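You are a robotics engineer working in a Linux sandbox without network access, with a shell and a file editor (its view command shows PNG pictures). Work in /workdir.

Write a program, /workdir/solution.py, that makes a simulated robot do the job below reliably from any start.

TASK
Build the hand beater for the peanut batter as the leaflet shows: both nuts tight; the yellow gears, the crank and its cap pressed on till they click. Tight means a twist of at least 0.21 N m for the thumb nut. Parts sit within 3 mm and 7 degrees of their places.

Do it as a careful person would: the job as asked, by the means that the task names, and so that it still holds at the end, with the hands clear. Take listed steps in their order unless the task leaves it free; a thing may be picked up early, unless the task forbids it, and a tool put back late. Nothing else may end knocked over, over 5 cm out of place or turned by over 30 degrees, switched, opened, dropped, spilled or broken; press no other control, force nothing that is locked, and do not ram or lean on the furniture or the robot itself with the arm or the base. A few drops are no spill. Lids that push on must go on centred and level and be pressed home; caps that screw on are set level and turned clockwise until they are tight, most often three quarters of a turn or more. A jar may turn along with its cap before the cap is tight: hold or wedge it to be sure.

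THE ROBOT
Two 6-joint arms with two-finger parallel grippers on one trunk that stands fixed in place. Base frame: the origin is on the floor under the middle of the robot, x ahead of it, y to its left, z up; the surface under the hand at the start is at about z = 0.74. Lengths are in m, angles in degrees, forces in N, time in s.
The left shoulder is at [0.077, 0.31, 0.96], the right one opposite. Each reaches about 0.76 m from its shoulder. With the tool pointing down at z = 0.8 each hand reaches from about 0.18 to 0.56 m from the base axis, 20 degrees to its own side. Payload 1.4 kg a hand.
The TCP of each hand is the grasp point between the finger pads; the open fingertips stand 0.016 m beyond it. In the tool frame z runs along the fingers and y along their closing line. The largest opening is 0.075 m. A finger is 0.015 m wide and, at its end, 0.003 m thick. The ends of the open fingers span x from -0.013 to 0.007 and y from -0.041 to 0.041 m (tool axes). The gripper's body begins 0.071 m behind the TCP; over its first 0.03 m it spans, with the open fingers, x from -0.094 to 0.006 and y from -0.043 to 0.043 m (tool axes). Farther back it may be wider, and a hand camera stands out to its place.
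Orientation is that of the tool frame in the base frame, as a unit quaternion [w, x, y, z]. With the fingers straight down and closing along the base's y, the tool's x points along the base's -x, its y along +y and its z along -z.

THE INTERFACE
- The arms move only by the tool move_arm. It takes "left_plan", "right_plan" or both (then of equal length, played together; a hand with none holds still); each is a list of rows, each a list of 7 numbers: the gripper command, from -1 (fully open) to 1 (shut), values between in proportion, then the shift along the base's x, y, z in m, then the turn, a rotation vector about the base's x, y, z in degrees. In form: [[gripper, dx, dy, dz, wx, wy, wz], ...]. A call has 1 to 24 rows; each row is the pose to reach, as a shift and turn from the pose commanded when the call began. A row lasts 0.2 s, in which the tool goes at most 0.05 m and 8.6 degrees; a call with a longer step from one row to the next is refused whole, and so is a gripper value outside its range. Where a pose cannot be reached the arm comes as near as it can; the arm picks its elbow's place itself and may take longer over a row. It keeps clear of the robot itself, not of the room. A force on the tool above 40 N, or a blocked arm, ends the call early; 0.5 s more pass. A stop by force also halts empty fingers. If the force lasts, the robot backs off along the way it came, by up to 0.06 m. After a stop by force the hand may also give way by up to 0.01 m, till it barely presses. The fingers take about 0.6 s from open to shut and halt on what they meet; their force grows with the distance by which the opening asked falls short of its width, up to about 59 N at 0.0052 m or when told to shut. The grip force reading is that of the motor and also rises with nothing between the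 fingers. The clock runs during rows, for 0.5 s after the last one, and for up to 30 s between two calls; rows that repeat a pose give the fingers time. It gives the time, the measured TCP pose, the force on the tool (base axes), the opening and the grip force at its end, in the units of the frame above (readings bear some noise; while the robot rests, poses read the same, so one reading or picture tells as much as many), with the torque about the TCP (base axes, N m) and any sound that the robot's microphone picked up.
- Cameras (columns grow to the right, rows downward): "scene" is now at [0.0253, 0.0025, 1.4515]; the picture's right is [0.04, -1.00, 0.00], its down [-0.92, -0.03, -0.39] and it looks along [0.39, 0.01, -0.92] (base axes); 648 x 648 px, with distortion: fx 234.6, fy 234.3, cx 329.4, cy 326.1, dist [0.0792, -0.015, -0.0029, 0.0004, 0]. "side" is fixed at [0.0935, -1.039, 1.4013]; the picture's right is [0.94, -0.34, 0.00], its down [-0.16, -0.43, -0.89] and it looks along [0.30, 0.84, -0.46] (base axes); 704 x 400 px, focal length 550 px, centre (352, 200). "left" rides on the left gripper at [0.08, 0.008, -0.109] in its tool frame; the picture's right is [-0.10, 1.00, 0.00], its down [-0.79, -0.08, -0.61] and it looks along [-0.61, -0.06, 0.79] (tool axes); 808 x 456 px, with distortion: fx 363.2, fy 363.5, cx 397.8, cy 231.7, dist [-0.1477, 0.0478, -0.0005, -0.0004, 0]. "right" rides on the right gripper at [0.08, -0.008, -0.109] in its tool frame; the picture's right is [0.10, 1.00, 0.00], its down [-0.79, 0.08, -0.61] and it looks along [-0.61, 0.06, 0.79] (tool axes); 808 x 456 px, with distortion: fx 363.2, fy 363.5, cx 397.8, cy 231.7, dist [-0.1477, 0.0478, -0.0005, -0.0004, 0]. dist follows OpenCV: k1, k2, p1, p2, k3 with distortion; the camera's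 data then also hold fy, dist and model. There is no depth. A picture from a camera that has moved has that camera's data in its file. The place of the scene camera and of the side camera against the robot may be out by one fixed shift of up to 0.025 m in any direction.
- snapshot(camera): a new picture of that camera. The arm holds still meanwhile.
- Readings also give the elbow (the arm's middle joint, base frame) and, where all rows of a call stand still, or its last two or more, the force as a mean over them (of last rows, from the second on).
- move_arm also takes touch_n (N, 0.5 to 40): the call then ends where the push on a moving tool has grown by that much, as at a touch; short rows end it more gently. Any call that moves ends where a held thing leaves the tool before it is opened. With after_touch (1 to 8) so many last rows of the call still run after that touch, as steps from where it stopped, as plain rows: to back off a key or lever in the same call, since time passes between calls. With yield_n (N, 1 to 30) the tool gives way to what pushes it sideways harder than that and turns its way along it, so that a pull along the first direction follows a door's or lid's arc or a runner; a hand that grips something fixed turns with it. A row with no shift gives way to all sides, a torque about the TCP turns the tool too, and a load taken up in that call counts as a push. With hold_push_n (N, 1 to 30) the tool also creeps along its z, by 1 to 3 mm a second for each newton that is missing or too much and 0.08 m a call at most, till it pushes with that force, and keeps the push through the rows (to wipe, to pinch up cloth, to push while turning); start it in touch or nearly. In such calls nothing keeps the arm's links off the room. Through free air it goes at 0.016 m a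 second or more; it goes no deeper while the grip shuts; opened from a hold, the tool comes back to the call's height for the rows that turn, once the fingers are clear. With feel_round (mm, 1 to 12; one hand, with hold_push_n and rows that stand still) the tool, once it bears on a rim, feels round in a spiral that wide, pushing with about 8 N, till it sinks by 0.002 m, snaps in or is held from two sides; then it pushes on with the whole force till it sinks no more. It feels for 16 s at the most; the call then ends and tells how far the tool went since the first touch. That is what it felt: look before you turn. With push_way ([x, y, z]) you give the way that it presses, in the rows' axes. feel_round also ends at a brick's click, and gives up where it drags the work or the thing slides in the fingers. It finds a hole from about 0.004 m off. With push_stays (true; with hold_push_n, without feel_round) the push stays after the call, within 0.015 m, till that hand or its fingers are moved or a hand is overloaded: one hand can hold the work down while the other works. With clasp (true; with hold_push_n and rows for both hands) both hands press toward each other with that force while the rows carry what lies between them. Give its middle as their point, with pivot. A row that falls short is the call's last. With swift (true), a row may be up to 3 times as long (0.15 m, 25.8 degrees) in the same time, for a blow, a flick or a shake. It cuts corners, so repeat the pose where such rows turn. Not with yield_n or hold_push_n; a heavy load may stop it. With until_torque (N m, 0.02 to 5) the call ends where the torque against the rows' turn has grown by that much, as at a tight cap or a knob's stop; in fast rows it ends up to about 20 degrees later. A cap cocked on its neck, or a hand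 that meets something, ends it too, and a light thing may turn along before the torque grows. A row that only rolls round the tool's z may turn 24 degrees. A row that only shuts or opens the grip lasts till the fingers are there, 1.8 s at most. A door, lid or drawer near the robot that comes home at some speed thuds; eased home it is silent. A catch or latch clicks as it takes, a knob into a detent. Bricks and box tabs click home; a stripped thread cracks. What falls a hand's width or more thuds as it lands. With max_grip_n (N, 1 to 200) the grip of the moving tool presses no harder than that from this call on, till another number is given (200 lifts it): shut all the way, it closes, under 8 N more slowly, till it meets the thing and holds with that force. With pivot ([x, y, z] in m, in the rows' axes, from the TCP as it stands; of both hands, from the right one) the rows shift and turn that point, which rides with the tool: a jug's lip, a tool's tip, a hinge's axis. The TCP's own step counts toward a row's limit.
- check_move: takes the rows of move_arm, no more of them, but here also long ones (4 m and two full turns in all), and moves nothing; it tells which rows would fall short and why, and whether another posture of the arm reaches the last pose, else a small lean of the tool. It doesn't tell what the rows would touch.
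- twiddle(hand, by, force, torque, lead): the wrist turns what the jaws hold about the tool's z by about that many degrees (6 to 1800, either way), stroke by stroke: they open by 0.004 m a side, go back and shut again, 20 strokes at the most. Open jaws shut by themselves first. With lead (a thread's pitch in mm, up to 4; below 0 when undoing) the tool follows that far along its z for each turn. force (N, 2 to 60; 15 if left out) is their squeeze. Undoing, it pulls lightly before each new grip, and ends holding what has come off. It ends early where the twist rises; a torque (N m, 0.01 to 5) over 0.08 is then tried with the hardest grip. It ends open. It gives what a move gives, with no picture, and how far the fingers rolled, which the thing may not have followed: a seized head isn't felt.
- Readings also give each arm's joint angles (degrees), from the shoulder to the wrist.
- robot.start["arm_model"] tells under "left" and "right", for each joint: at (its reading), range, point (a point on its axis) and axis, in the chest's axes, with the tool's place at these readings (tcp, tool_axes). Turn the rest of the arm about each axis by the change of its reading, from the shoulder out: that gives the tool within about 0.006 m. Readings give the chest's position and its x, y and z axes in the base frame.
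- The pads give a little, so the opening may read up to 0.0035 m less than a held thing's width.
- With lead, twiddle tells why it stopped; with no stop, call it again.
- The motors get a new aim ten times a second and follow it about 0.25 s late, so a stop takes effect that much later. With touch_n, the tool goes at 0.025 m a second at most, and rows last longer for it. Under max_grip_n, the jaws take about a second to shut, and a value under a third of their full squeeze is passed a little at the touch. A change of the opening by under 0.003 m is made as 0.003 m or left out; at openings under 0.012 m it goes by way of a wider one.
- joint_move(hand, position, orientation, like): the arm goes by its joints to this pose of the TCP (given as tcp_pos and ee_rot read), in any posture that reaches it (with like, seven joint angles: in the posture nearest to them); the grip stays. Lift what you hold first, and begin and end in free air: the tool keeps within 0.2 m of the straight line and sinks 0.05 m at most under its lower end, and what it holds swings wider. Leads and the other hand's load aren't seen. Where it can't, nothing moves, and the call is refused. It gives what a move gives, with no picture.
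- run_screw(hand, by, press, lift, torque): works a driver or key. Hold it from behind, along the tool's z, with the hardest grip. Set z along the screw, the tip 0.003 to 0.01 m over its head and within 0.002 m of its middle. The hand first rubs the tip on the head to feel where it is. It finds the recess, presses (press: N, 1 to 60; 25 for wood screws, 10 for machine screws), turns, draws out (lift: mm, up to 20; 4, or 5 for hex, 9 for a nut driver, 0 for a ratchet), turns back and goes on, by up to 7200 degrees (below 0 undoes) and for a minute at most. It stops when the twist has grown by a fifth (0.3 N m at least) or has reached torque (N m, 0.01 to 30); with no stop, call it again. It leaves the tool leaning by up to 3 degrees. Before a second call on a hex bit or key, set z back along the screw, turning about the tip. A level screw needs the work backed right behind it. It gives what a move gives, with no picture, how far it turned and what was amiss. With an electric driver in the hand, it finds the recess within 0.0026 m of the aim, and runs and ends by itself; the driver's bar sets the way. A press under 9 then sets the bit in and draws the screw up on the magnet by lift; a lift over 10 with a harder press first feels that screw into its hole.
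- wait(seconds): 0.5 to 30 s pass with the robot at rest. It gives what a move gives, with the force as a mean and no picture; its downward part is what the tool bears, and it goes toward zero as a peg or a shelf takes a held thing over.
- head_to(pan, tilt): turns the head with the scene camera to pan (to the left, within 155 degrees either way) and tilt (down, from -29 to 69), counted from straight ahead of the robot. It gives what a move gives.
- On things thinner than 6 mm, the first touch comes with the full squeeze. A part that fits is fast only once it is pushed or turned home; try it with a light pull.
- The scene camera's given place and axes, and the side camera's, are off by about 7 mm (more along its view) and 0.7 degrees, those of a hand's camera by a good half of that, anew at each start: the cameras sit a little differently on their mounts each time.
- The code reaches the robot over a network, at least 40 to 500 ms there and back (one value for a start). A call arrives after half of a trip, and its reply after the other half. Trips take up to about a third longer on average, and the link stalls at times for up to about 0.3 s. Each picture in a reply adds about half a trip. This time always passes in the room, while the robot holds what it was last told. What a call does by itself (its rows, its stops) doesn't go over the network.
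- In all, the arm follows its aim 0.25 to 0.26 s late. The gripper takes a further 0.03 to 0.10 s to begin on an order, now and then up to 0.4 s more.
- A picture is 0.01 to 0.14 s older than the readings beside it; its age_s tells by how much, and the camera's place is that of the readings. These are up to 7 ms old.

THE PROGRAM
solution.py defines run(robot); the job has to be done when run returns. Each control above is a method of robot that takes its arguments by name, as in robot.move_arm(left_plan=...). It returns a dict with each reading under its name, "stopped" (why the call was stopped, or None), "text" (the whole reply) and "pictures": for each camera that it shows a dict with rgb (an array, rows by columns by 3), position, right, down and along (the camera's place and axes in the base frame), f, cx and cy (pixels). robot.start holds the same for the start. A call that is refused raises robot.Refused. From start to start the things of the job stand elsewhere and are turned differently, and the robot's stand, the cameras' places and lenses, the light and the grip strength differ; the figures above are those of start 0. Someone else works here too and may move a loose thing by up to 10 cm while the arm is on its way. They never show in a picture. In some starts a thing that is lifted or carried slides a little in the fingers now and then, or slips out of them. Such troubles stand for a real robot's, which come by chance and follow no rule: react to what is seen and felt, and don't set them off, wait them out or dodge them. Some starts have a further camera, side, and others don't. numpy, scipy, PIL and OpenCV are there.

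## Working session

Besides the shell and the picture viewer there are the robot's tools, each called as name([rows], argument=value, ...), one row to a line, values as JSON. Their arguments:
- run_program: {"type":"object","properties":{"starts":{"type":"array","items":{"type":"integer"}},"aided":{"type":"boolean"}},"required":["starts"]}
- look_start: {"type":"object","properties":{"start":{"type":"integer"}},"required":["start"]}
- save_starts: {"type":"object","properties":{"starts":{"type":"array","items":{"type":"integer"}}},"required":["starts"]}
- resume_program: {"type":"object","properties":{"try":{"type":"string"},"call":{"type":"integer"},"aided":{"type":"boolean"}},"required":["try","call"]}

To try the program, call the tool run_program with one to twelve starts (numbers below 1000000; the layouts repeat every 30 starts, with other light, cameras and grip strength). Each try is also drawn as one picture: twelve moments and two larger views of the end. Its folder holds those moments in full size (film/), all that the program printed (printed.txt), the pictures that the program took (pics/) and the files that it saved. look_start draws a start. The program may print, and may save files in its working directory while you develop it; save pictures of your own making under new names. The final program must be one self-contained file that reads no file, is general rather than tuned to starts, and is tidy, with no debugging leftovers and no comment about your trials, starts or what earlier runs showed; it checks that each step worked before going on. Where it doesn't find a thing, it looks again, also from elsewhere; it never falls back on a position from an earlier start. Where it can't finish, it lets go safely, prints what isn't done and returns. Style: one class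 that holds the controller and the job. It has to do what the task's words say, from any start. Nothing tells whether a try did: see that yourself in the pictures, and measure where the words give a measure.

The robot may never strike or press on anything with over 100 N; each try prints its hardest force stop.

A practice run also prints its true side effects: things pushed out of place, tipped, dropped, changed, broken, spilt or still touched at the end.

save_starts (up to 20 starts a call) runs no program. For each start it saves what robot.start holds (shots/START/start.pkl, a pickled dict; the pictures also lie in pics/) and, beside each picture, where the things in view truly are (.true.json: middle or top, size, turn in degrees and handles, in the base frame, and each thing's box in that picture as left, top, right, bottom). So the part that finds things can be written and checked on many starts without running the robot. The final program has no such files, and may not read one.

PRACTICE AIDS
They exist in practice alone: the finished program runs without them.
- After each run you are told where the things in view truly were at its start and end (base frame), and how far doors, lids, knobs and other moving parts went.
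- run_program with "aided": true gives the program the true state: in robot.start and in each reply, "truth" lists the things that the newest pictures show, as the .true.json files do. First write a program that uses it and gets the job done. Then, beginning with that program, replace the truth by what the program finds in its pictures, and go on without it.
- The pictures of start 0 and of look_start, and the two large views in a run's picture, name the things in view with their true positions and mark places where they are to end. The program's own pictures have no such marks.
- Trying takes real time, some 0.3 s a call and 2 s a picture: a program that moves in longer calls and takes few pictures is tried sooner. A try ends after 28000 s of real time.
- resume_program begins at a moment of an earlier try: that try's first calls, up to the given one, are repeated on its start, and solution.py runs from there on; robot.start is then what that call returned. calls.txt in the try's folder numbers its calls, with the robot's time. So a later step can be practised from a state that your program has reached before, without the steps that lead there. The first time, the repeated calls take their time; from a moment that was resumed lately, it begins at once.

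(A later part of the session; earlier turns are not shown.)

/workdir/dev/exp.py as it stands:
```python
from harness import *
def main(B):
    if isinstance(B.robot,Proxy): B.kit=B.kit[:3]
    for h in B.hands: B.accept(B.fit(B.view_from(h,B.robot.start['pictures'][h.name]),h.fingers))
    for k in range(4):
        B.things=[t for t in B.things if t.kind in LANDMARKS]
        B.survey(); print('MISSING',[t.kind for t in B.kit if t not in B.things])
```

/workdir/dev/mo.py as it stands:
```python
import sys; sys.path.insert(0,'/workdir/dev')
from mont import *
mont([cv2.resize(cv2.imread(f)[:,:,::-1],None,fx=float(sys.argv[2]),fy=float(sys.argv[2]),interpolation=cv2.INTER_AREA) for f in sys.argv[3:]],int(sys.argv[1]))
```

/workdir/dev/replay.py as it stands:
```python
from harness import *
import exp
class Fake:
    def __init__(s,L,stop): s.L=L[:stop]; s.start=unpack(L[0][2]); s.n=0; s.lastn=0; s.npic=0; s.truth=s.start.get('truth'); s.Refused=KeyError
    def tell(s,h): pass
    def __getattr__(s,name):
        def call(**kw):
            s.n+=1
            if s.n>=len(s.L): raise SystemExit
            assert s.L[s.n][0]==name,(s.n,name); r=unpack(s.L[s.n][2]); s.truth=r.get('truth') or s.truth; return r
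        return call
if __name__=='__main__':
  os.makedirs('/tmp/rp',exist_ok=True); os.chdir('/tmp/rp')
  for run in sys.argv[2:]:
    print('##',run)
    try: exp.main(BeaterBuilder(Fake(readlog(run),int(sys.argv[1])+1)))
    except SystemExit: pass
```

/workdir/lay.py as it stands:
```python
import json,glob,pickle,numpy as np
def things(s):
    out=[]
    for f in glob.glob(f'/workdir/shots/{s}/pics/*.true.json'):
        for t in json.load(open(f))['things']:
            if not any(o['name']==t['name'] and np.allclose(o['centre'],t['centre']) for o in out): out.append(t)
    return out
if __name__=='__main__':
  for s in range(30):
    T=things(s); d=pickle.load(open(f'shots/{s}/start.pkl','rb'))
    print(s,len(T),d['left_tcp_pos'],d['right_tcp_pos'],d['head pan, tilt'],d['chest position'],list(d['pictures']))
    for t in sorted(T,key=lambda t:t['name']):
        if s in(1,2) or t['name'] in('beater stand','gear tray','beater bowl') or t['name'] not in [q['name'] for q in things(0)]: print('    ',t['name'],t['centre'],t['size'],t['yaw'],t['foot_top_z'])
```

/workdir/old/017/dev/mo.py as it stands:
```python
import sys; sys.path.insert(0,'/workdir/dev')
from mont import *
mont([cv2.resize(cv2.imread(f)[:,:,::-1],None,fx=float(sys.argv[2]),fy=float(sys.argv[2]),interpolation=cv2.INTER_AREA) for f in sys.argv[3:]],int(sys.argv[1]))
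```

run_program(starts=[33,34,35,37,38,40,41,43,47,50,56,59], aided=true)

```text
start 33: the program ran to its end; ended at 31 s after 20 calls; force stops 0; side effects: none; picture: runs/018_start33/film.png
truly, at the start (base frame, m): beater stand middle [0.459, 0.072, 0.808], turned -91.0 degrees; beater bowl middle [0.376, 0.357, 0.778], turned -90.0 degrees; gear deck middle [0.56, -0.198, 0.771], turned -90.0 degrees; spacer sleeve middle [0.471, 0.253, 0.781], turned -90.0 degrees; beater whisk middle [0.561, 0.318, 0.795], turned -90.0 degrees; spacer sleeve middle [0.411, 0.253, 0.781], turned -90.0 degrees; beater whisk middle [0.561, 0.253, 0.795], turned -90.0 degrees; large gear middle [0.417, -0.134, 0.778], turned -90.0 degrees; gear bridge middle [0.485, -0.198, 0.767], turned -90.0 degrees; small gear middle [0.342, -0.124, 0.758], turned -90.0 degrees; thumb nut middle [0.343, -0.264, 0.755], turned -90.0 degrees; small gear middle [0.342, -0.194, 0.758], turned -90.0 degrees; thumb nut middle [0.343, -0.324, 0.755], turned -90.0 degrees; beater crank middle [0.418, -0.242, 0.767], turned -90.0 degrees; hub cap middle [0.418, -0.324, 0.755], turned -90.0 degrees; gear tray middle [0.453, -0.218, 0.749], turned -90.0 degrees
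truly, at the end (base frame, m): beater stand middle [0.459, 0.072, 0.808], turned -91.0 degrees; beater bowl middle [0.376, 0.357, 0.778], turned -90.0 degrees; gear deck middle [0.56, -0.198, 0.771], turned -90.0 degrees; spacer sleeve middle [0.471, 0.253, 0.781], turned -90.0 degrees; beater whisk middle [0.561, 0.318, 0.795], turned -90.0 degrees; spacer sleeve middle [0.411, 0.253, 0.781], turned -90.0 degrees; beater whisk middle [0.561, 0.253, 0.795], turned -90.0 degrees; large gear middle [0.417, -0.134, 0.778], turned -90.0 degrees; gear bridge middle [0.485, -0.198, 0.767], turned -90.0 degrees; small gear middle [0.342, -0.124, 0.758], turned -90.0 degrees; thumb nut middle [0.343, -0.264, 0.755], turned -90.0 degrees; small gear middle [0.342, -0.194, 0.758], turned -90.0 degrees; thumb nut middle [0.343, -0.324, 0.755], turned -90.0 degrees; beater crank middle [0.418, -0.242, 0.767], turned -90.0 degrees; hub cap middle [0.418, -0.324, 0.755], turned -90.0 degrees; whisk tray middle [0.451, 0.353, 0.778], turned -90.0 degrees
real 45 cpu 7 calls 20 pics 12

start 34: the program ran to its end; ended at 33 s after 20 calls; force stops 0; side effects: none; picture: runs/018_start34/film.png
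truly, at the start (base frame, m): beater stand middle [0.463, 0.064, 0.808], turned -81.0 degrees; beater bowl middle [0.366, 0.388, 0.778], turned -93.0 degrees; gear deck middle [0.561, -0.197, 0.771], turned -90.0 degrees; spacer sleeve middle [0.456, 0.279, 0.781], turned -93.0 degrees; beater whisk middle [0.549, 0.34, 0.795], turned -93.0 degrees; spacer sleeve middle [0.396, 0.282, 0.781], turned -93.0 degrees; beater whisk middle [0.545, 0.275, 0.795], turned -93.0 degrees; large gear middle [0.418, -0.132, 0.778], turned -90.0 degrees; gear bridge middle [0.486, -0.197, 0.767], turned -90.0 degrees; small gear middle [0.343, -0.122, 0.758], turned -90.0 degrees; thumb nut middle [0.343, -0.262, 0.755], turned -90.0 degrees; small gear middle [0.343, -0.192, 0.758], turned -90.0 degrees; thumb nut middle [0.343, -0.322, 0.755], turned -90.0 degrees; beater crank middle [0.418, -0.241, 0.767], turned -90.0 degrees; hub cap middle [0.418, -0.322, 0.755], turned -90.0 degrees; whisk tray middle [0.44, 0.38, 0.778], turned -93.0 degrees
truly, at the end (base frame, m): beater stand middle [0.463, 0.064, 0.808], turned -81.0 degrees; beater bowl middle [0.366, 0.388, 0.778], turned -93.0 degrees; gear deck middle [0.561, -0.197, 0.771], turned -90.0 degrees; spacer sleeve middle [0.456, 0.279, 0.781], turned -93.0 degrees; beater whisk middle [0.549, 0.34, 0.795], turned -93.0 degrees; spacer sleeve middle [0.396, 0.282, 0.781], turned -93.0 degrees; beater whisk middle [0.545, 0.275, 0.795], turned -93.0 degrees; large gear middle [0.418, -0.132, 0.778], turned -90.0 degrees; gear bridge middle [0.486, -0.197, 0.767], turned -90.0 degrees; small gear middle [0.343, -0.122, 0.758], turned -90.0 degrees; thumb nut middle [0.343, -0.262, 0.755], turned -90.0 degrees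; small gear middle [0.343, -0.192, 0.758], turned -90.0 degrees; thumb nut middle [0.343, -0.322, 0.755], turned -90.0 degrees; beater crank middle [0.418, -0.241, 0.767], turned -90.0 degrees; hub cap middle [0.418, -0.322, 0.755], turned -90.0 degrees; whisk tray middle [0.44, 0.38, 0.778], turned -93.0 degrees
real 59 cpu 8 calls 20 pics 12

start 35: the program ran to its end; ended at 30 s after 20 calls; force stops 0; side effects: none; picture: runs/018_start35/film.png
truly, at the start (base frame, m): beater stand middle [0.498, 0.076, 0.808], turned -94.0 degrees; beater bowl middle [0.424, 0.391, 0.778], turned -89.0 degrees; gear deck middle [0.604, -0.206, 0.771], turned -93.0 degrees; spacer sleeve middle [0.521, 0.288, 0.781], turned -89.0 degrees; beater whisk middle [0.61, 0.355, 0.795], turned -89.0 degrees; spacer sleeve middle [0.461, 0.286, 0.781], turned -89.0 degrees; beater whisk middle [0.611, 0.29, 0.795], turned -89.0 degrees; large gear middle [0.465, -0.133, 0.778], turned -93.0 degrees; gear bridge middle [0.529, -0.202, 0.767], turned -93.0 degrees; small gear middle [0.391, -0.119, 0.758], turned -93.0 degrees; thumb nut middle [0.383, -0.258, 0.755], turned -93.0 degrees; small gear middle [0.387, -0.188, 0.758], turned -93.0 degrees; thumb nut middle [0.379, -0.318, 0.755], turned -93.0 degrees; beater crank middle [0.459, -0.241, 0.767], turned -93.0 degrees; hub cap middle [0.454, -0.323, 0.755], turned -93.0 degrees; gear tray middle [0.495, -0.22, 0.749], turned -93.0 degrees
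truly, at the end (base frame, m): beater stand middle [0.498, 0.076, 0.808], turned -94.0 degrees; beater bowl middle [0.424, 0.391, 0.778], turned -89.0 degrees; gear deck middle [0.604, -0.206, 0.771], turned -93.0 degrees; spacer sleeve middle [0.521, 0.288, 0.781], turned -89.0 degrees; beater whisk middle [0.61, 0.355, 0.795], turned -89.0 degrees; spacer sleeve middle [0.461, 0.286, 0.781], turned -89.0 degrees; beater whisk middle [0.611, 0.29, 0.795], turned -89.0 degrees; large gear middle [0.465, -0.133, 0.778], turned -93.0 degrees; gear bridge middle [0.529, -0.202, 0.767], turned -93.0 degrees; small gear middle [0.391, -0.119, 0.758], turned -93.0 degrees; thumb nut middle [0.383, -0.258, 0.755], turned -93.0 degrees; small gear middle [0.387, -0.188, 0.758], turned -93.0 degrees; thumb nut middle [0.379, -0.318, 0.755], turned -93.0 degrees; beater crank middle [0.459, -0.241, 0.767], turned -93.0 degrees; hub cap middle [0.454, -0.323, 0.755], turned -93.0 degrees; whisk tray middle [0.499, 0.387, 0.778], turned -89.0 degrees
real 53 cpu 7 calls 20 pics 12

start 37: the program ran to its end; ended at 30 s after 20 calls; force stops 0; side effects: none; picture: runs/018_start37/film.png
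truly, at the start (base frame, m): beater stand middle [0.486, 0.039, 0.808], turned -91.0 degrees; beater bowl middle [0.423, 0.344, 0.778], turned -93.0 degrees; gear deck middle [0.603, -0.261, 0.771], turned -94.0 degrees; spacer sleeve middle [0.513, 0.234, 0.781], turned -93.0 degrees; beater whisk middle [0.606, 0.295, 0.795], turned -93.0 degrees; spacer sleeve middle [0.453, 0.237, 0.781], turned -93.0 degrees; beater whisk middle [0.603, 0.23, 0.795], turned -93.0 degrees; large gear middle [0.465, -0.186, 0.778], turned -94.0 degrees; gear bridge middle [0.528, -0.256, 0.767], turned -94.0 degrees; small gear middle [0.391, -0.171, 0.758], turned -94.0 degrees; thumb nut middle [0.381, -0.311, 0.755], turned -94.0 degrees; small gear middle [0.386, -0.241, 0.758], turned -94.0 degrees; thumb nut middle [0.377, -0.371, 0.755], turned -94.0 degrees; beater crank middle [0.458, -0.294, 0.767], turned -94.0 degrees; hub cap middle [0.452, -0.376, 0.755], turned -94.0 degrees; gear tray middle [0.494, -0.274, 0.749], turned -94.0 degrees
truly, at the end (base frame, m): beater stand middle [0.486, 0.039, 0.808], turned -91.0 degrees; beater bowl middle [0.423, 0.344, 0.778], turned -93.0 degrees; gear deck middle [0.603, -0.261, 0.771], turned -94.0 degrees; spacer sleeve middle [0.513, 0.234, 0.781], turned -93.0 degrees; beater whisk middle [0.606, 0.295, 0.795], turned -93.0 degrees; spacer sleeve middle [0.453, 0.237, 0.781], turned -93.0 degrees; beater whisk middle [0.603, 0.23, 0.795], turned -93.0 degrees; large gear middle [0.465, -0.186, 0.778], turned -94.0 degrees; gear bridge middle [0.528, -0.256, 0.767], turned -94.0 degrees; small gear middle [0.391, -0.171, 0.758], turned -94.0 degrees; thumb nut middle [0.381, -0.311, 0.755], turned -94.0 degrees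; small gear middle [0.386, -0.241, 0.758], turned -94.0 degrees; thumb nut middle [0.377, -0.371, 0.755], turned -94.0 degrees; beater crank middle [0.458, -0.294, 0.767], turned -94.0 degrees; hub cap middle [0.452, -0.376, 0.755], turned -94.0 degrees; whisk tray middle [0.498, 0.335, 0.778], turned -93.0 degrees
real 55 cpu 8 calls 20 pics 12

start 38: the program ran to its end; ended at 37 s after 20 calls; force stops 0; side effects: none; picture: runs/018_start38/film.png
truly, at the start (base frame, m): beater stand middle [0.467, 0.077, 0.808], turned -83.0 degrees; beater bowl middle [0.369, 0.346, 0.778], turned -90.0 degrees; gear deck middle [0.558, -0.201, 0.771], turned -92.0 degrees; spacer sleeve middle [0.464, 0.24, 0.781], turned -90.0 degrees; beater whisk middle [0.554, 0.305, 0.795], turned -90.0 degrees; spacer sleeve middle [0.404, 0.241, 0.781], turned -90.0 degrees; beater whisk middle [0.554, 0.24, 0.795], turned -90.0 degrees; large gear middle [0.417, -0.132, 0.778], turned -92.0 degrees; gear bridge middle [0.483, -0.199, 0.767], turned -92.0 degrees; small gear middle [0.342, -0.12, 0.758], turned -92.0 degrees; thumb nut middle [0.339, -0.26, 0.755], turned -92.0 degrees; small gear middle [0.34, -0.19, 0.758], turned -92.0 degrees; thumb nut middle [0.337, -0.32, 0.755], turned -92.0 degrees; beater crank middle [0.414, -0.241, 0.767], turned -92.0 degrees; hub cap middle [0.412, -0.322, 0.755], turned -92.0 degrees; whisk tray middle [0.444, 0.341, 0.778], turned -90.0 degrees
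truly, at the end (base frame, m): beater stand middle [0.467, 0.077, 0.808], turned -83.0 degrees; beater bowl middle [0.369, 0.346, 0.778], turned -90.0 degrees; gear deck middle [0.558, -0.201, 0.771], turned -92.0 degrees; spacer sleeve middle [0.464, 0.24, 0.781], turned -90.0 degrees; beater whisk middle [0.554, 0.305, 0.795], turned -90.0 degrees; spacer sleeve middle [0.404, 0.241, 0.781], turned -90.0 degrees; beater whisk middle [0.554, 0.24, 0.795], turned -90.0 degrees; large gear middle [0.417, -0.132, 0.778], turned -92.0 degrees; gear bridge middle [0.483, -0.199, 0.767], turned -92.0 degrees; small gear middle [0.342, -0.12, 0.758], turned -92.0 degrees; thumb nut middle [0.339, -0.26, 0.755], turned -92.0 degrees; small gear middle [0.34, -0.19, 0.758], turned -92.0 degrees; thumb nut middle [0.337, -0.32, 0.755], turned -92.0 degrees; beater crank middle [0.414, -0.241, 0.767], turned -92.0 degrees; hub cap middle [0.412, -0.322, 0.755], turned -92.0 degrees; whisk tray middle [0.444, 0.341, 0.778], turned -90.0 degrees
real 48 cpu 7 calls 20 pics 12

start 40: the program ran to its end; ended at 35 s after 20 calls; force stops 0; side effects: none; picture: runs/018_start40/film.png
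truly, at the start (base frame, m): beater stand middle [0.451, 0.059, 0.808], turned -90.0 degrees; beater bowl middle [0.372, 0.383, 0.778], turned -90.0 degrees; gear deck middle [0.558, -0.193, 0.771], turned -90.0 degrees; spacer sleeve middle [0.468, 0.279, 0.781], turned -90.0 degrees; beater whisk middle [0.558, 0.344, 0.795], turned -90.0 degrees; spacer sleeve middle [0.408, 0.278, 0.781], turned -90.0 degrees; beater whisk middle [0.558, 0.279, 0.795], turned -90.0 degrees; large gear middle [0.414, -0.129, 0.778], turned -90.0 degrees; gear bridge middle [0.483, -0.193, 0.767], turned -90.0 degrees; small gear middle [0.339, -0.119, 0.758], turned -90.0 degrees; thumb nut middle [0.34, -0.259, 0.755], turned -90.0 degrees; small gear middle [0.34, -0.189, 0.758], turned -90.0 degrees; thumb nut middle [0.341, -0.319, 0.755], turned -90.0 degrees; beater crank middle [0.415, -0.237, 0.767], turned -90.0 degrees; hub cap middle [0.416, -0.319, 0.755], turned -90.0 degrees; gear tray middle [0.45, -0.214, 0.749], turned -90.0 degrees
truly, at the end (base frame, m): beater stand middle [0.451, 0.059, 0.808], turned -90.0 degrees; beater bowl middle [0.372, 0.383, 0.778], turned -90.0 degrees; gear deck middle [0.558, -0.193, 0.771], turned -90.0 degrees; spacer sleeve middle [0.468, 0.279, 0.781], turned -90.0 degrees; beater whisk middle [0.558, 0.344, 0.795], turned -90.0 degrees; spacer sleeve middle [0.408, 0.278, 0.781], turned -90.0 degrees; beater whisk middle [0.558, 0.279, 0.795], turned -90.0 degrees; large gear middle [0.414, -0.129, 0.778], turned -90.0 degrees; gear bridge middle [0.483, -0.193, 0.767], turned -90.0 degrees; small gear middle [0.339, -0.119, 0.758], turned -90.0 degrees; thumb nut middle [0.34, -0.259, 0.755], turned -90.0 degrees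; small gear middle [0.34, -0.189, 0.758], turned -90.0 degrees; thumb nut middle [0.341, -0.319, 0.755], turned -90.0 degrees; beater crank middle [0.415, -0.237, 0.767], turned -90.0 degrees; hub cap middle [0.416, -0.319, 0.755], turned -90.0 degrees; whisk tray middle [0.447, 0.379, 0.778], turned -90.0 degrees
real 49 cpu 8 calls 20 pics 12

start 41: the program ran to its end; ended at 30 s after 20 calls; force stops 0; side effects: none; picture: runs/018_start41/film.png
truly, at the start (base frame, m): beater stand middle [0.488, 0.058, 0.808], turned -90.0 degrees; beater bowl middle [0.42, 0.383, 0.778], turned -89.0 degrees; gear deck middle [0.605, -0.19, 0.771], turned -90.0 degrees; spacer sleeve middle [0.517, 0.28, 0.781], turned -89.0 degrees; beater whisk middle [0.606, 0.346, 0.795], turned -89.0 degrees; spacer sleeve middle [0.457, 0.279, 0.781], turned -89.0 degrees; beater whisk middle [0.607, 0.281, 0.795], turned -89.0 degrees; large gear middle [0.462, -0.125, 0.778], turned -90.0 degrees; gear bridge middle [0.53, -0.19, 0.767], turned -90.0 degrees; small gear middle [0.387, -0.115, 0.758], turned -90.0 degrees; thumb nut middle [0.387, -0.255, 0.755], turned -90.0 degrees; small gear middle [0.387, -0.185, 0.758], turned -90.0 degrees; thumb nut middle [0.387, -0.315, 0.755], turned -90.0 degrees; beater crank middle [0.462, -0.233, 0.767], turned -90.0 degrees; hub cap middle [0.462, -0.315, 0.755], turned -90.0 degrees; whisk tray middle [0.496, 0.379, 0.778], turned -89.0 degrees
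truly, at the end (base frame, m): beater stand middle [0.488, 0.058, 0.808], turned -90.0 degrees; beater bowl middle [0.42, 0.383, 0.778], turned -89.0 degrees; gear deck middle [0.605, -0.19, 0.771], turned -90.0 degrees; spacer sleeve middle [0.517, 0.28, 0.781], turned -89.0 degrees; beater whisk middle [0.606, 0.346, 0.795], turned -89.0 degrees; spacer sleeve middle [0.457, 0.279, 0.781], turned -89.0 degrees; beater whisk middle [0.607, 0.281, 0.795], turned -89.0 degrees; large gear middle [0.462, -0.125, 0.778], turned -90.0 degrees; gear bridge middle [0.53, -0.19, 0.767], turned -90.0 degrees; small gear middle [0.387, -0.115, 0.758], turned -90.0 degrees; thumb nut middle [0.387, -0.255, 0.755], turned -90.0 degrees; small gear middle [0.387, -0.185, 0.758], turned -90.0 degrees; thumb nut middle [0.387, -0.315, 0.755], turned -90.0 degrees; beater crank middle [0.462, -0.233, 0.767], turned -90.0 degrees; hub cap middle [0.462, -0.315, 0.755], turned -90.0 degrees; whisk tray middle [0.496, 0.379, 0.778], turned -89.0 degrees
real 50 cpu 7 calls 20 pics 12

start 43: the program ran to its end; ended at 30 s after 20 calls; force stops 0; side effects: none; picture: runs/018_start43/film.png
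truly, at the start (base frame, m): beater stand middle [0.478, 0.005, 0.808], turned -86.0 degrees; beater bowl middle [0.41, 0.33, 0.778], turned -86.0 degrees; gear deck middle [0.605, -0.24, 0.771], turned -90.0 degrees; spacer sleeve middle [0.512, 0.232, 0.781], turned -86.0 degrees; beater whisk middle [0.597, 0.303, 0.795], turned -86.0 degrees; spacer sleeve middle [0.452, 0.228, 0.781], turned -86.0 degrees; beater whisk middle [0.602, 0.238, 0.795], turned -86.0 degrees; large gear middle [0.462, -0.175, 0.778], turned -90.0 degrees; gear bridge middle [0.53, -0.24, 0.767], turned -90.0 degrees; small gear middle [0.387, -0.165, 0.758], turned -90.0 degrees; thumb nut middle [0.387, -0.305, 0.755], turned -90.0 degrees; small gear middle [0.387, -0.235, 0.758], turned -90.0 degrees; thumb nut middle [0.387, -0.365, 0.755], turned -90.0 degrees; beater crank middle [0.462, -0.283, 0.767], turned -90.0 degrees; hub cap middle [0.462, -0.365, 0.755], turned -90.0 degrees; gear tray middle [0.497, -0.26, 0.749], turned -90.0 degrees
truly, at the end (base frame, m): beater stand middle [0.478, 0.005, 0.808], turned -86.0 degrees; beater bowl middle [0.41, 0.33, 0.778], turned -86.0 degrees; gear deck middle [0.605, -0.24, 0.771], turned -90.0 degrees; spacer sleeve middle [0.512, 0.232, 0.781], turned -86.0 degrees; beater whisk middle [0.597, 0.303, 0.795], turned -86.0 degrees; spacer sleeve middle [0.452, 0.228, 0.781], turned -86.0 degrees; beater whisk middle [0.602, 0.238, 0.795], turned -86.0 degrees; large gear middle [0.462, -0.175, 0.778], turned -90.0 degrees; gear bridge middle [0.53, -0.24, 0.767], turned -90.0 degrees; small gear middle [0.387, -0.165, 0.758], turned -90.0 degrees; thumb nut middle [0.387, -0.305, 0.755], turned -90.0 degrees; small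 gear middle [0.387, -0.235, 0.758], turned -90.0 degrees; thumb nut middle [0.387, -0.365, 0.755], turned -90.0 degrees; beater crank middle [0.462, -0.283, 0.767], turned -90.0 degrees; hub cap middle [0.462, -0.365, 0.755], turned -90.0 degrees; whisk tray middle [0.485, 0.33, 0.778], turned -86.0 degrees
real 45 cpu 7 calls 20 pics 12

start 47: the program ran to its end; ended at 40 s after 20 calls; force stops 0; side effects: none; picture: runs/018_start47/film.png
truly, at the start (base frame, m): beater stand middle [0.507, 0.073, 0.808], turned -75.0 degrees; beater bowl middle [0.413, 0.375, 0.778], turned -91.0 degrees; gear deck middle [0.605, -0.19, 0.771], turned -90.0 degrees; spacer sleeve middle [0.507, 0.269, 0.781], turned -91.0 degrees; beater whisk middle [0.597, 0.333, 0.795], turned -91.0 degrees; spacer sleeve middle [0.447, 0.269, 0.781], turned -91.0 degrees; beater whisk middle [0.597, 0.268, 0.795], turned -91.0 degrees; large gear middle [0.462, -0.125, 0.778], turned -90.0 degrees; gear bridge middle [0.53, -0.19, 0.767], turned -90.0 degrees; small gear middle [0.387, -0.115, 0.758], turned -90.0 degrees; thumb nut middle [0.387, -0.255, 0.755], turned -90.0 degrees; small gear middle [0.387, -0.185, 0.758], turned -90.0 degrees; thumb nut middle [0.387, -0.315, 0.755], turned -90.0 degrees; beater crank middle [0.462, -0.233, 0.767], turned -90.0 degrees; hub cap middle [0.462, -0.315, 0.755], turned -90.0 degrees; gear tray middle [0.497, -0.21, 0.749], turned -90.0 degrees
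truly, at the end (base frame, m): beater stand middle [0.507, 0.073, 0.808], turned -75.0 degrees; beater bowl middle [0.413, 0.375, 0.778], turned -91.0 degrees; gear deck middle [0.605, -0.19, 0.771], turned -90.0 degrees; spacer sleeve middle [0.507, 0.269, 0.781], turned -91.0 degrees; beater whisk middle [0.597, 0.333, 0.795], turned -91.0 degrees; spacer sleeve middle [0.447, 0.269, 0.781], turned -91.0 degrees; beater whisk middle [0.597, 0.268, 0.795], turned -91.0 degrees; large gear middle [0.462, -0.125, 0.778], turned -90.0 degrees; gear bridge middle [0.53, -0.19, 0.767], turned -90.0 degrees; small gear middle [0.387, -0.115, 0.758], turned -90.0 degrees; thumb nut middle [0.387, -0.255, 0.755], turned -90.0 degrees; small gear middle [0.387, -0.185, 0.758], turned -90.0 degrees; thumb nut middle [0.387, -0.315, 0.755], turned -90.0 degrees; beater crank middle [0.462, -0.233, 0.767], turned -90.0 degrees; hub cap middle [0.462, -0.315, 0.755], turned -90.0 degrees; whisk tray middle [0.487, 0.369, 0.778], turned -91.0 degrees
real 50 cpu 7 calls 20 pics 12

start 50: the program ran to its end; ended at 39 s after 20 calls; force stops 0; side effects: none; picture: runs/018_start50/film.png
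truly, at the start (base frame, m): beater stand middle [0.481, 0.066, 0.808], turned -92.0 degrees; beater bowl middle [0.412, 0.374, 0.778], turned -87.0 degrees; gear deck middle [0.605, -0.19, 0.771], turned -90.0 degrees; spacer sleeve middle [0.512, 0.274, 0.781], turned -87.0 degrees; beater whisk middle [0.599, 0.344, 0.795], turned -87.0 degrees; spacer sleeve middle [0.452, 0.271, 0.781], turned -87.0 degrees; beater whisk middle [0.602, 0.279, 0.795], turned -87.0 degrees; large gear middle [0.462, -0.125, 0.778], turned -90.0 degrees; gear bridge middle [0.53, -0.19, 0.767], turned -90.0 degrees; small gear middle [0.387, -0.115, 0.758], turned -90.0 degrees; thumb nut middle [0.387, -0.255, 0.755], turned -90.0 degrees; small gear middle [0.387, -0.185, 0.758], turned -90.0 degrees; thumb nut middle [0.387, -0.315, 0.755], turned -90.0 degrees; beater crank middle [0.462, -0.233, 0.767], turned -90.0 degrees; hub cap middle [0.462, -0.315, 0.755], turned -90.0 degrees; gear tray middle [0.497, -0.21, 0.749], turned -90.0 degrees
truly, at the end (base frame, m): beater stand middle [0.481, 0.066, 0.808], turned -92.0 degrees; beater bowl middle [0.412, 0.374, 0.778], turned -87.0 degrees; gear deck middle [0.605, -0.19, 0.771], turned -90.0 degrees; spacer sleeve middle [0.512, 0.274, 0.781], turned -87.0 degrees; beater whisk middle [0.599, 0.344, 0.795], turned -87.0 degrees; spacer sleeve middle [0.452, 0.271, 0.781], turned -87.0 degrees; beater whisk middle [0.602, 0.279, 0.795], turned -87.0 degrees; large gear middle [0.462, -0.125, 0.778], turned -90.0 degrees; gear bridge middle [0.53, -0.19, 0.767], turned -90.0 degrees; small gear middle [0.387, -0.115, 0.758], turned -90.0 degrees; thumb nut middle [0.387, -0.255, 0.755], turned -90.0 degrees;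 small gear middle [0.387, -0.185, 0.758], turned -90.0 degrees; thumb nut middle [0.387, -0.315, 0.755], turned -90.0 degrees; beater crank middle [0.462, -0.233, 0.767], turned -90.0 degrees; hub cap middle [0.462, -0.315, 0.755], turned -90.0 degrees; whisk tray middle [0.487, 0.373, 0.778], turned -87.0 degrees
real 45 cpu 7 calls 20 pics 12

start 56: the program ran to its end; ended at 36 s after 20 calls; force stops 0; side effects: none; picture: runs/018_start56/film.png
truly, at the start (base frame, m): beater stand middle [0.506, 0.073, 0.808], turned -69.0 degrees; beater bowl middle [0.413, 0.361, 0.778], turned -86.0 degrees; gear deck middle [0.605, -0.19, 0.771], turned -90.0 degrees; spacer sleeve middle [0.515, 0.264, 0.781], turned -86.0 degrees; beater whisk middle [0.6, 0.336, 0.795], turned -86.0 degrees; spacer sleeve middle [0.456, 0.259, 0.781], turned -86.0 degrees; beater whisk middle [0.605, 0.271, 0.795], turned -86.0 degrees; large gear middle [0.462, -0.125, 0.778], turned -90.0 degrees; gear bridge middle [0.53, -0.19, 0.767], turned -90.0 degrees; small gear middle [0.387, -0.115, 0.758], turned -90.0 degrees; thumb nut middle [0.387, -0.255, 0.755], turned -90.0 degrees; small gear middle [0.387, -0.185, 0.758], turned -90.0 degrees; thumb nut middle [0.387, -0.315, 0.755], turned -90.0 degrees; beater crank middle [0.462, -0.233, 0.767], turned -90.0 degrees; hub cap middle [0.462, -0.315, 0.755], turned -90.0 degrees; gear tray middle [0.497, -0.21, 0.749], turned -90.0 degrees
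truly, at the end (base frame, m): beater stand middle [0.506, 0.073, 0.808], turned -69.0 degrees; beater bowl middle [0.413, 0.361, 0.778], turned -86.0 degrees; gear deck middle [0.605, -0.19, 0.771], turned -90.0 degrees; spacer sleeve middle [0.515, 0.264, 0.781], turned -86.0 degrees; beater whisk middle [0.6, 0.336, 0.795], turned -86.0 degrees; spacer sleeve middle [0.456, 0.259, 0.781], turned -86.0 degrees; beater whisk middle [0.605, 0.271, 0.795], turned -86.0 degrees; large gear middle [0.462, -0.125, 0.778], turned -90.0 degrees; gear bridge middle [0.53, -0.19, 0.767], turned -90.0 degrees; small gear middle [0.387, -0.115, 0.758], turned -90.0 degrees; thumb nut middle [0.387, -0.255, 0.755], turned -90.0 degrees; small gear middle [0.387, -0.185, 0.758], turned -90.0 degrees; thumb nut middle [0.387, -0.315, 0.755], turned -90.0 degrees; beater crank middle [0.462, -0.233, 0.767], turned -90.0 degrees; hub cap middle [0.462, -0.315, 0.755], turned -90.0 degrees; whisk tray middle [0.488, 0.362, 0.778], turned -86.0 degrees
real 48 cpu 8 calls 20 pics 12

start 59: the program ran to its end; ended at 34 s after 20 calls; force stops 0; side effects: none; picture: runs/018_start59/film.png
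truly, at the start (base frame, m): beater stand middle [0.494, 0.028, 0.808], turned -97.0 degrees; beater bowl middle [0.419, 0.309, 0.778], turned -93.0 degrees; gear deck middle [0.605, -0.24, 0.771], turned -90.0 degrees; spacer sleeve middle [0.51, 0.2, 0.781], turned -93.0 degrees; beater whisk middle [0.603, 0.261, 0.795], turned -93.0 degrees; spacer sleeve middle [0.45, 0.203, 0.781], turned -93.0 degrees; beater whisk middle [0.6, 0.196, 0.795], turned -93.0 degrees; large gear middle [0.462, -0.175, 0.778], turned -90.0 degrees; gear bridge middle [0.53, -0.24, 0.767], turned -90.0 degrees; small gear middle [0.387, -0.165, 0.758], turned -90.0 degrees; thumb nut middle [0.387, -0.305, 0.755], turned -90.0 degrees; small gear middle [0.387, -0.235, 0.758], turned -90.0 degrees; thumb nut middle [0.387, -0.365, 0.755], turned -90.0 degrees; beater crank middle [0.462, -0.283, 0.767], turned -90.0 degrees; hub cap middle [0.462, -0.365, 0.755], turned -90.0 degrees; whisk tray middle [0.494, 0.301, 0.778], turned -93.0 degrees
truly, at the end (base frame, m): beater stand middle [0.494, 0.028, 0.808], turned -97.0 degrees; beater bowl middle [0.419, 0.309, 0.778], turned -93.0 degrees; gear deck middle [0.605, -0.24, 0.771], turned -90.0 degrees; spacer sleeve middle [0.51, 0.2, 0.781], turned -93.0 degrees; beater whisk middle [0.603, 0.261, 0.795], turned -93.0 degrees; spacer sleeve middle [0.45, 0.203, 0.781], turned -93.0 degrees; beater whisk middle [0.6, 0.196, 0.795], turned -93.0 degrees; large gear middle [0.462, -0.175, 0.778], turned -90.0 degrees; gear bridge middle [0.53, -0.24, 0.767], turned -90.0 degrees; small gear middle [0.387, -0.165, 0.758], turned -90.0 degrees; thumb nut middle [0.387, -0.305, 0.755], turned -90.0 degrees; small gear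 middle [0.387, -0.235, 0.758], turned -90.0 degrees; thumb nut middle [0.387, -0.365, 0.755], turned -90.0 degrees; beater crank middle [0.462, -0.283, 0.767], turned -90.0 degrees; hub cap middle [0.462, -0.365, 0.755], turned -90.0 degrees; whisk tray middle [0.494, 0.301, 0.778], turned -93.0 degrees
real 45 cpu 7 calls 20 pics 12
```

```bash
cd /workdir; for d in runs/018_*; do echo $d $(grep -h " fit " $d/out.txt | awk '{print $4 ($5=="JOLT"?"J":"")}' | tr '\n' ' '); done; grep -h -E "MISSING \['|reach" runs/018_*/out.txt | cut -c1-200| head; python dev/mo.py 3 0.4 runs/018_start37/o/{4,5,8,9,10,13,14,15,18,19,20}.jpg
cd dev; (python replay.py 20 18:33 18:34 18:35 18:37 18:38 18:40 > /tmp/r1.txt 2>&1 &) ; (python replay.py 20 18:41 18:43 18:47 18:50 18:56 18:59 > /tmp/r2.txt 2>&1 &)
```

```text
runs/018_start33 0.55/0.55 0.52/0.53 0.43/0.43 0.52/0.52 0.57/0.56 0.52/0.51 0.55/0.55 0.59/0.59 0.51/0.51 0.49/0.48 0.44/0.46
runs/018_start34 0.55/0.55 0.54/0.54 0.45/0.45 0.46/0.46 0.55/0.55 0.59/0.58 0.55/0.55 0.55/0.58 0.58/0.57 0.48/0.47 0.47/0.47
runs/018_start35 0.51/0.51 0.47/0.47 0.34/0.32 0.48/0.49 0.52/0.52 0.55/0.54 0.47/0.50J 0.50/0.53 0.53/0.54 0.50/0.48 0.47/0.47
runs/018_start37 0.49/0.49 0.46/0.46 0.35/0.36 0.47/0.49 0.49/0.49 0.55/0.54 0.51/0.53 0.47/0.48 0.56/0.56 0.53/0.50 0.47/0.46
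runs/018_start38 0.53/0.53 0.49/0.49 0.39/0.39 0.51/0.51 0.52/0.53 0.53/0.52 0.55/0.54 0.54/0.56 0.53/0.52 0.49/0.51 0.43/0.46J
runs/018_start40 0.56/0.56 0.49/0.49 0.42/0.40 0.53/0.53 0.52/0.52 0.61/0.60 0.57/0.57 0.56/0.56 0.59/0.59 0.48/0.48 0.45/0.46
runs/018_start41 0.53/0.53 0.45/0.45 0.35/0.34 0.51/0.51 0.54/0.54 0.56/0.54 0.53/0.56 0.52/0.52 0.55/0.54 0.49/0.51 0.47/0.48
runs/018_start43 0.51/0.51 0.49/0.49 0.42/0.43 0.50/0.50 0.49/0.49 0.57/0.56 0.54/0.55 0.51/0.51 0.58/0.57 0.48/0.48 0.46/0.48
runs/018_start47 0.52/0.52 0.48/0.48 0.35/0.34 0.50/0.51 0.49/0.50 0.53/0.54 0.56/0.56 0.49/0.52 0.54/0.54 0.53/0.51 0.47/0.49
runs/018_start50 0.50/0.49 0.51/0.51 0.37/0.36 0.46/0.46 0.53/0.53 0.56/0.56 0.53/0.54 0.50/0.50 0.57/0.57 0.52/0.50 0.46/0.47
runs/018_start56 0.52/0.53 0.50/0.50 0.36/0.36 0.46/0.46 0.52/0.52 0.62/0.62 0.56/0.57 0.53/0.53 0.62/0.62 0.53/0.50 0.49/0.51
runs/018_start59 0.45/0.45 0.48/0.48 0.38/0.37 0.48/0.48 0.48/0.48 0.56/0.55 0.49/0.50 0.52/0.49 0.56/0.56 0.48/0.48 0.50/0.52
```

View /workdir/v/m.png

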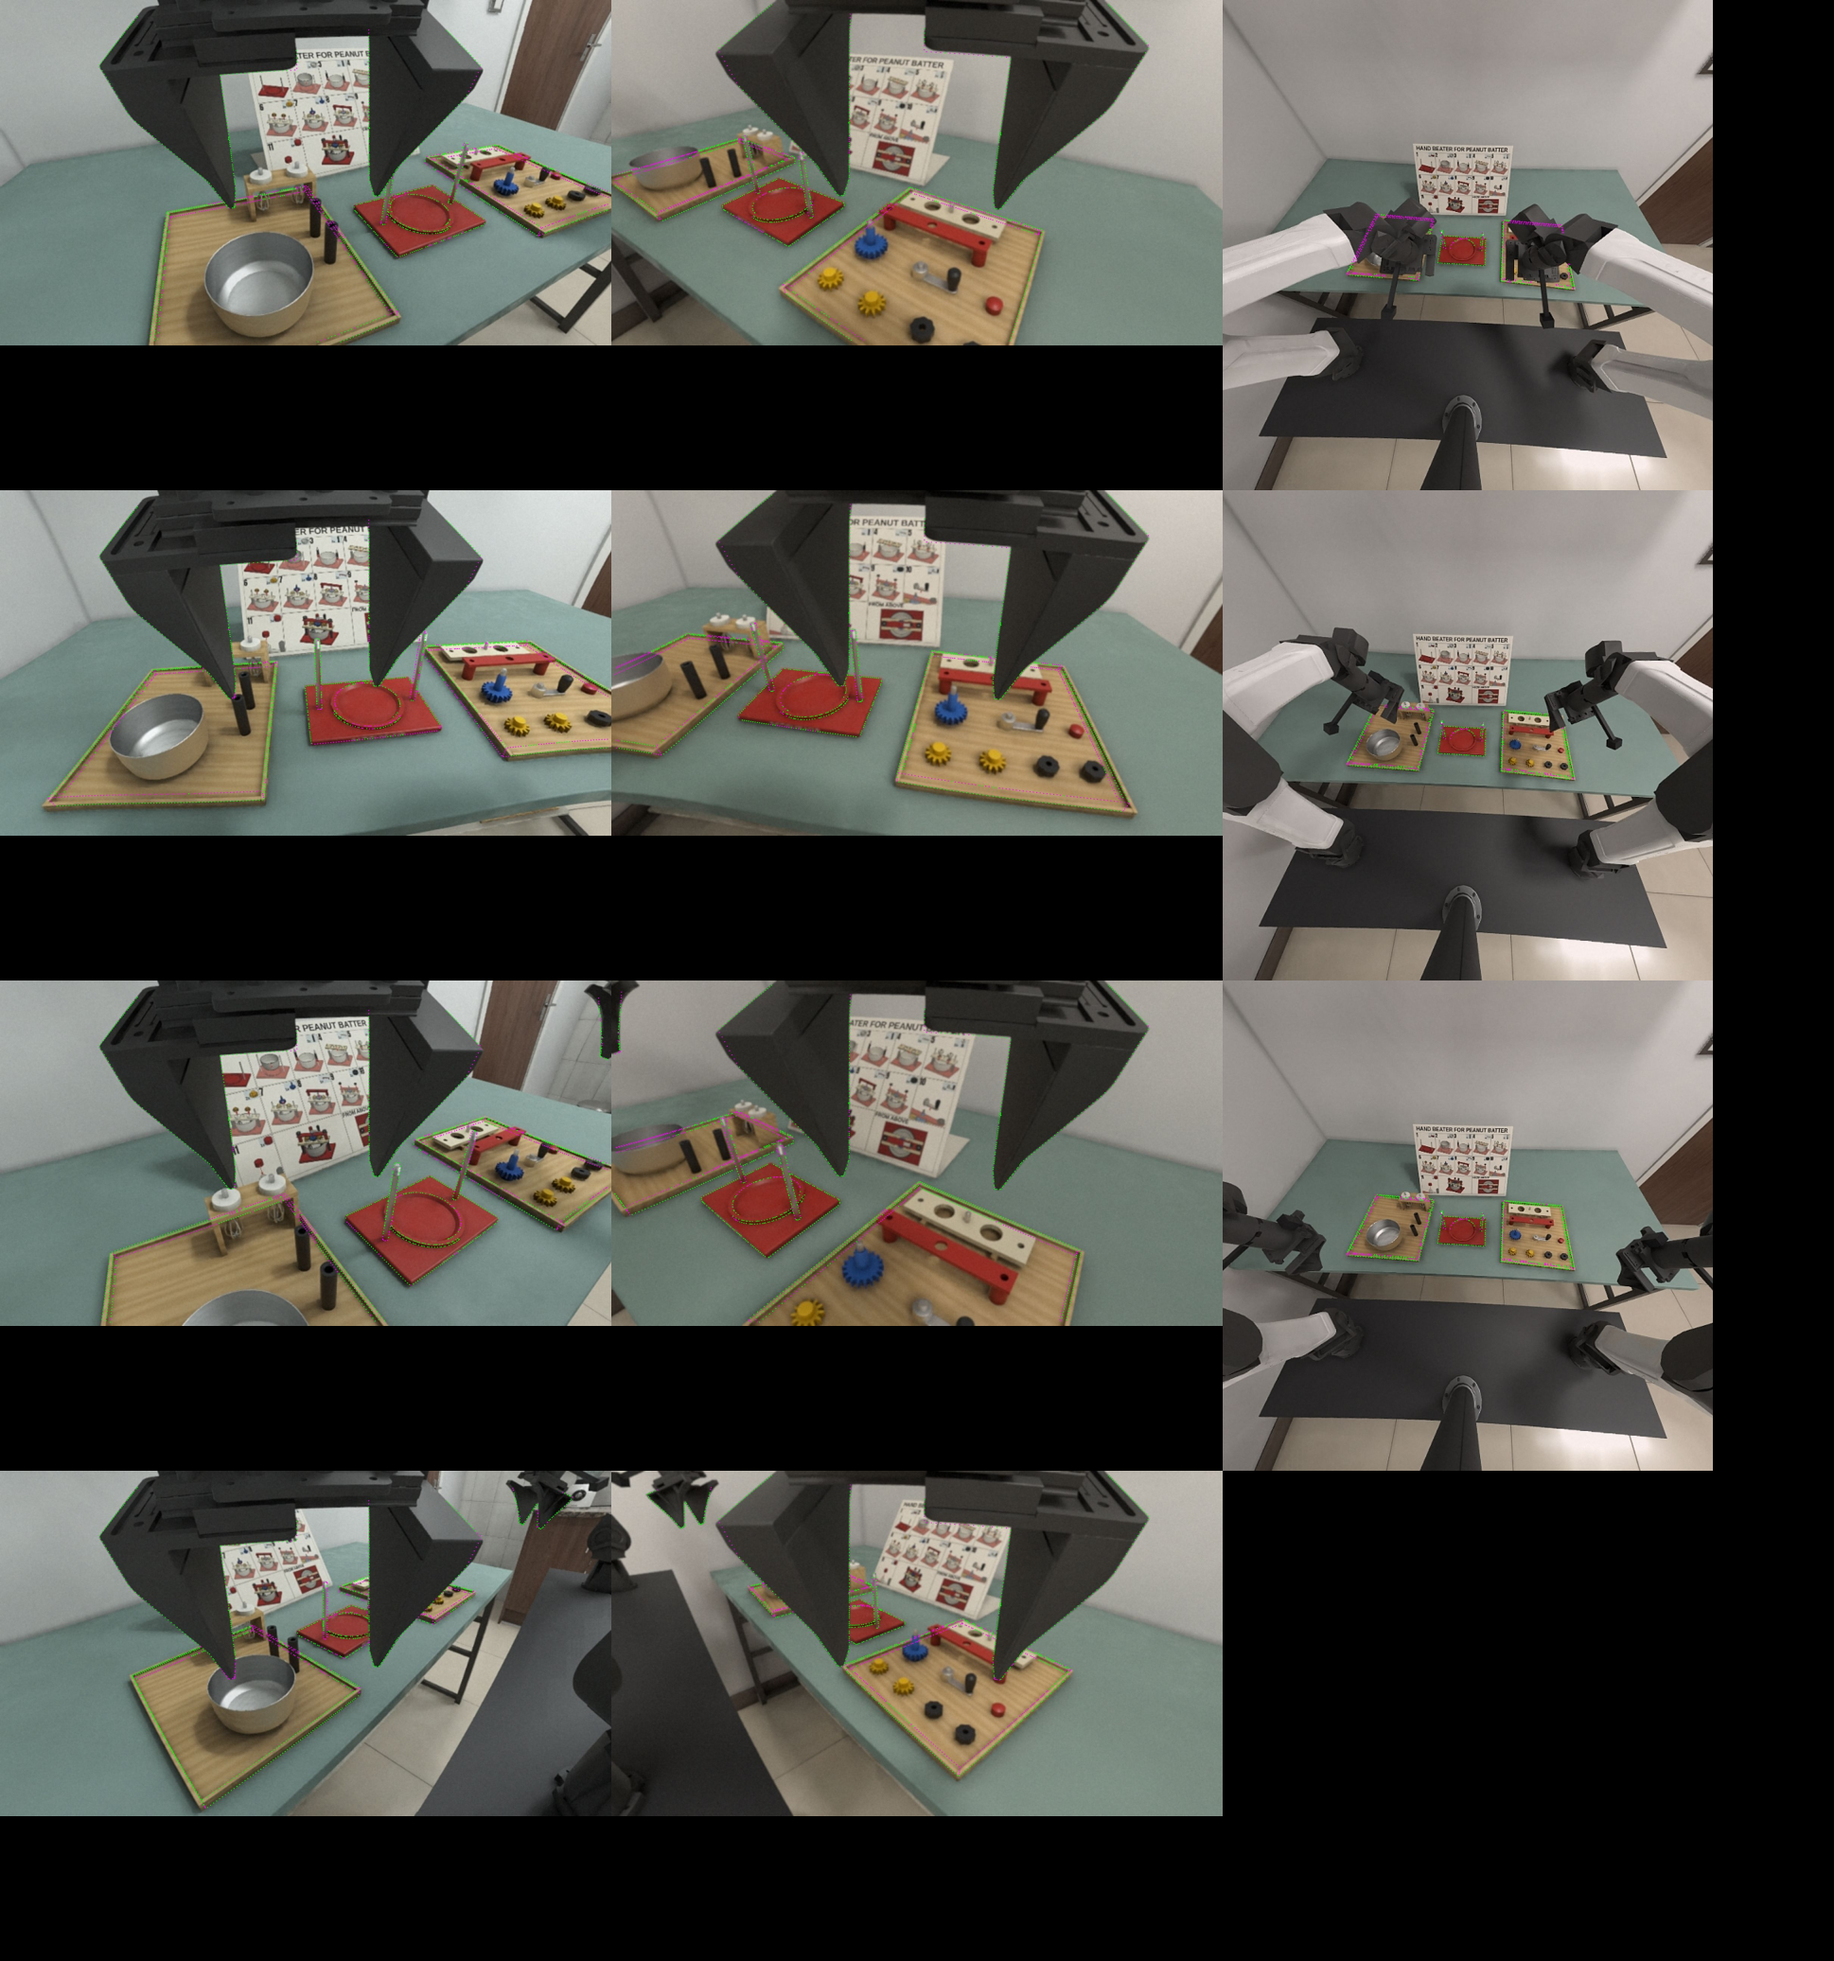

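```bash
cd /workdir && python - <<'E'
import cv2,numpy as np
a=cv2.imread('runs/018_start37/o/9.jpg')[400:900,80:800]; b=cv2.imread('runs/018_start37/o/10.jpg')[400:900,720:1440]
cv2.imwrite('v/m.png',np.hstack([a,b]))
import lay
print({t['name']:t['size'] for s in range(6) for t in lay.things(s) if 'tray' in t['name']})
E
sleep 420; grep -c MISSING /tmp/r1.txt /tmp/r2.txt
```

```text
{'gear tray': [0.28, 0.32, 0.018], 'whisk tray': [0.28, 0.32, 0.076]}
/tmp/r1.txt:18
/tmp/r2.txt:15
```

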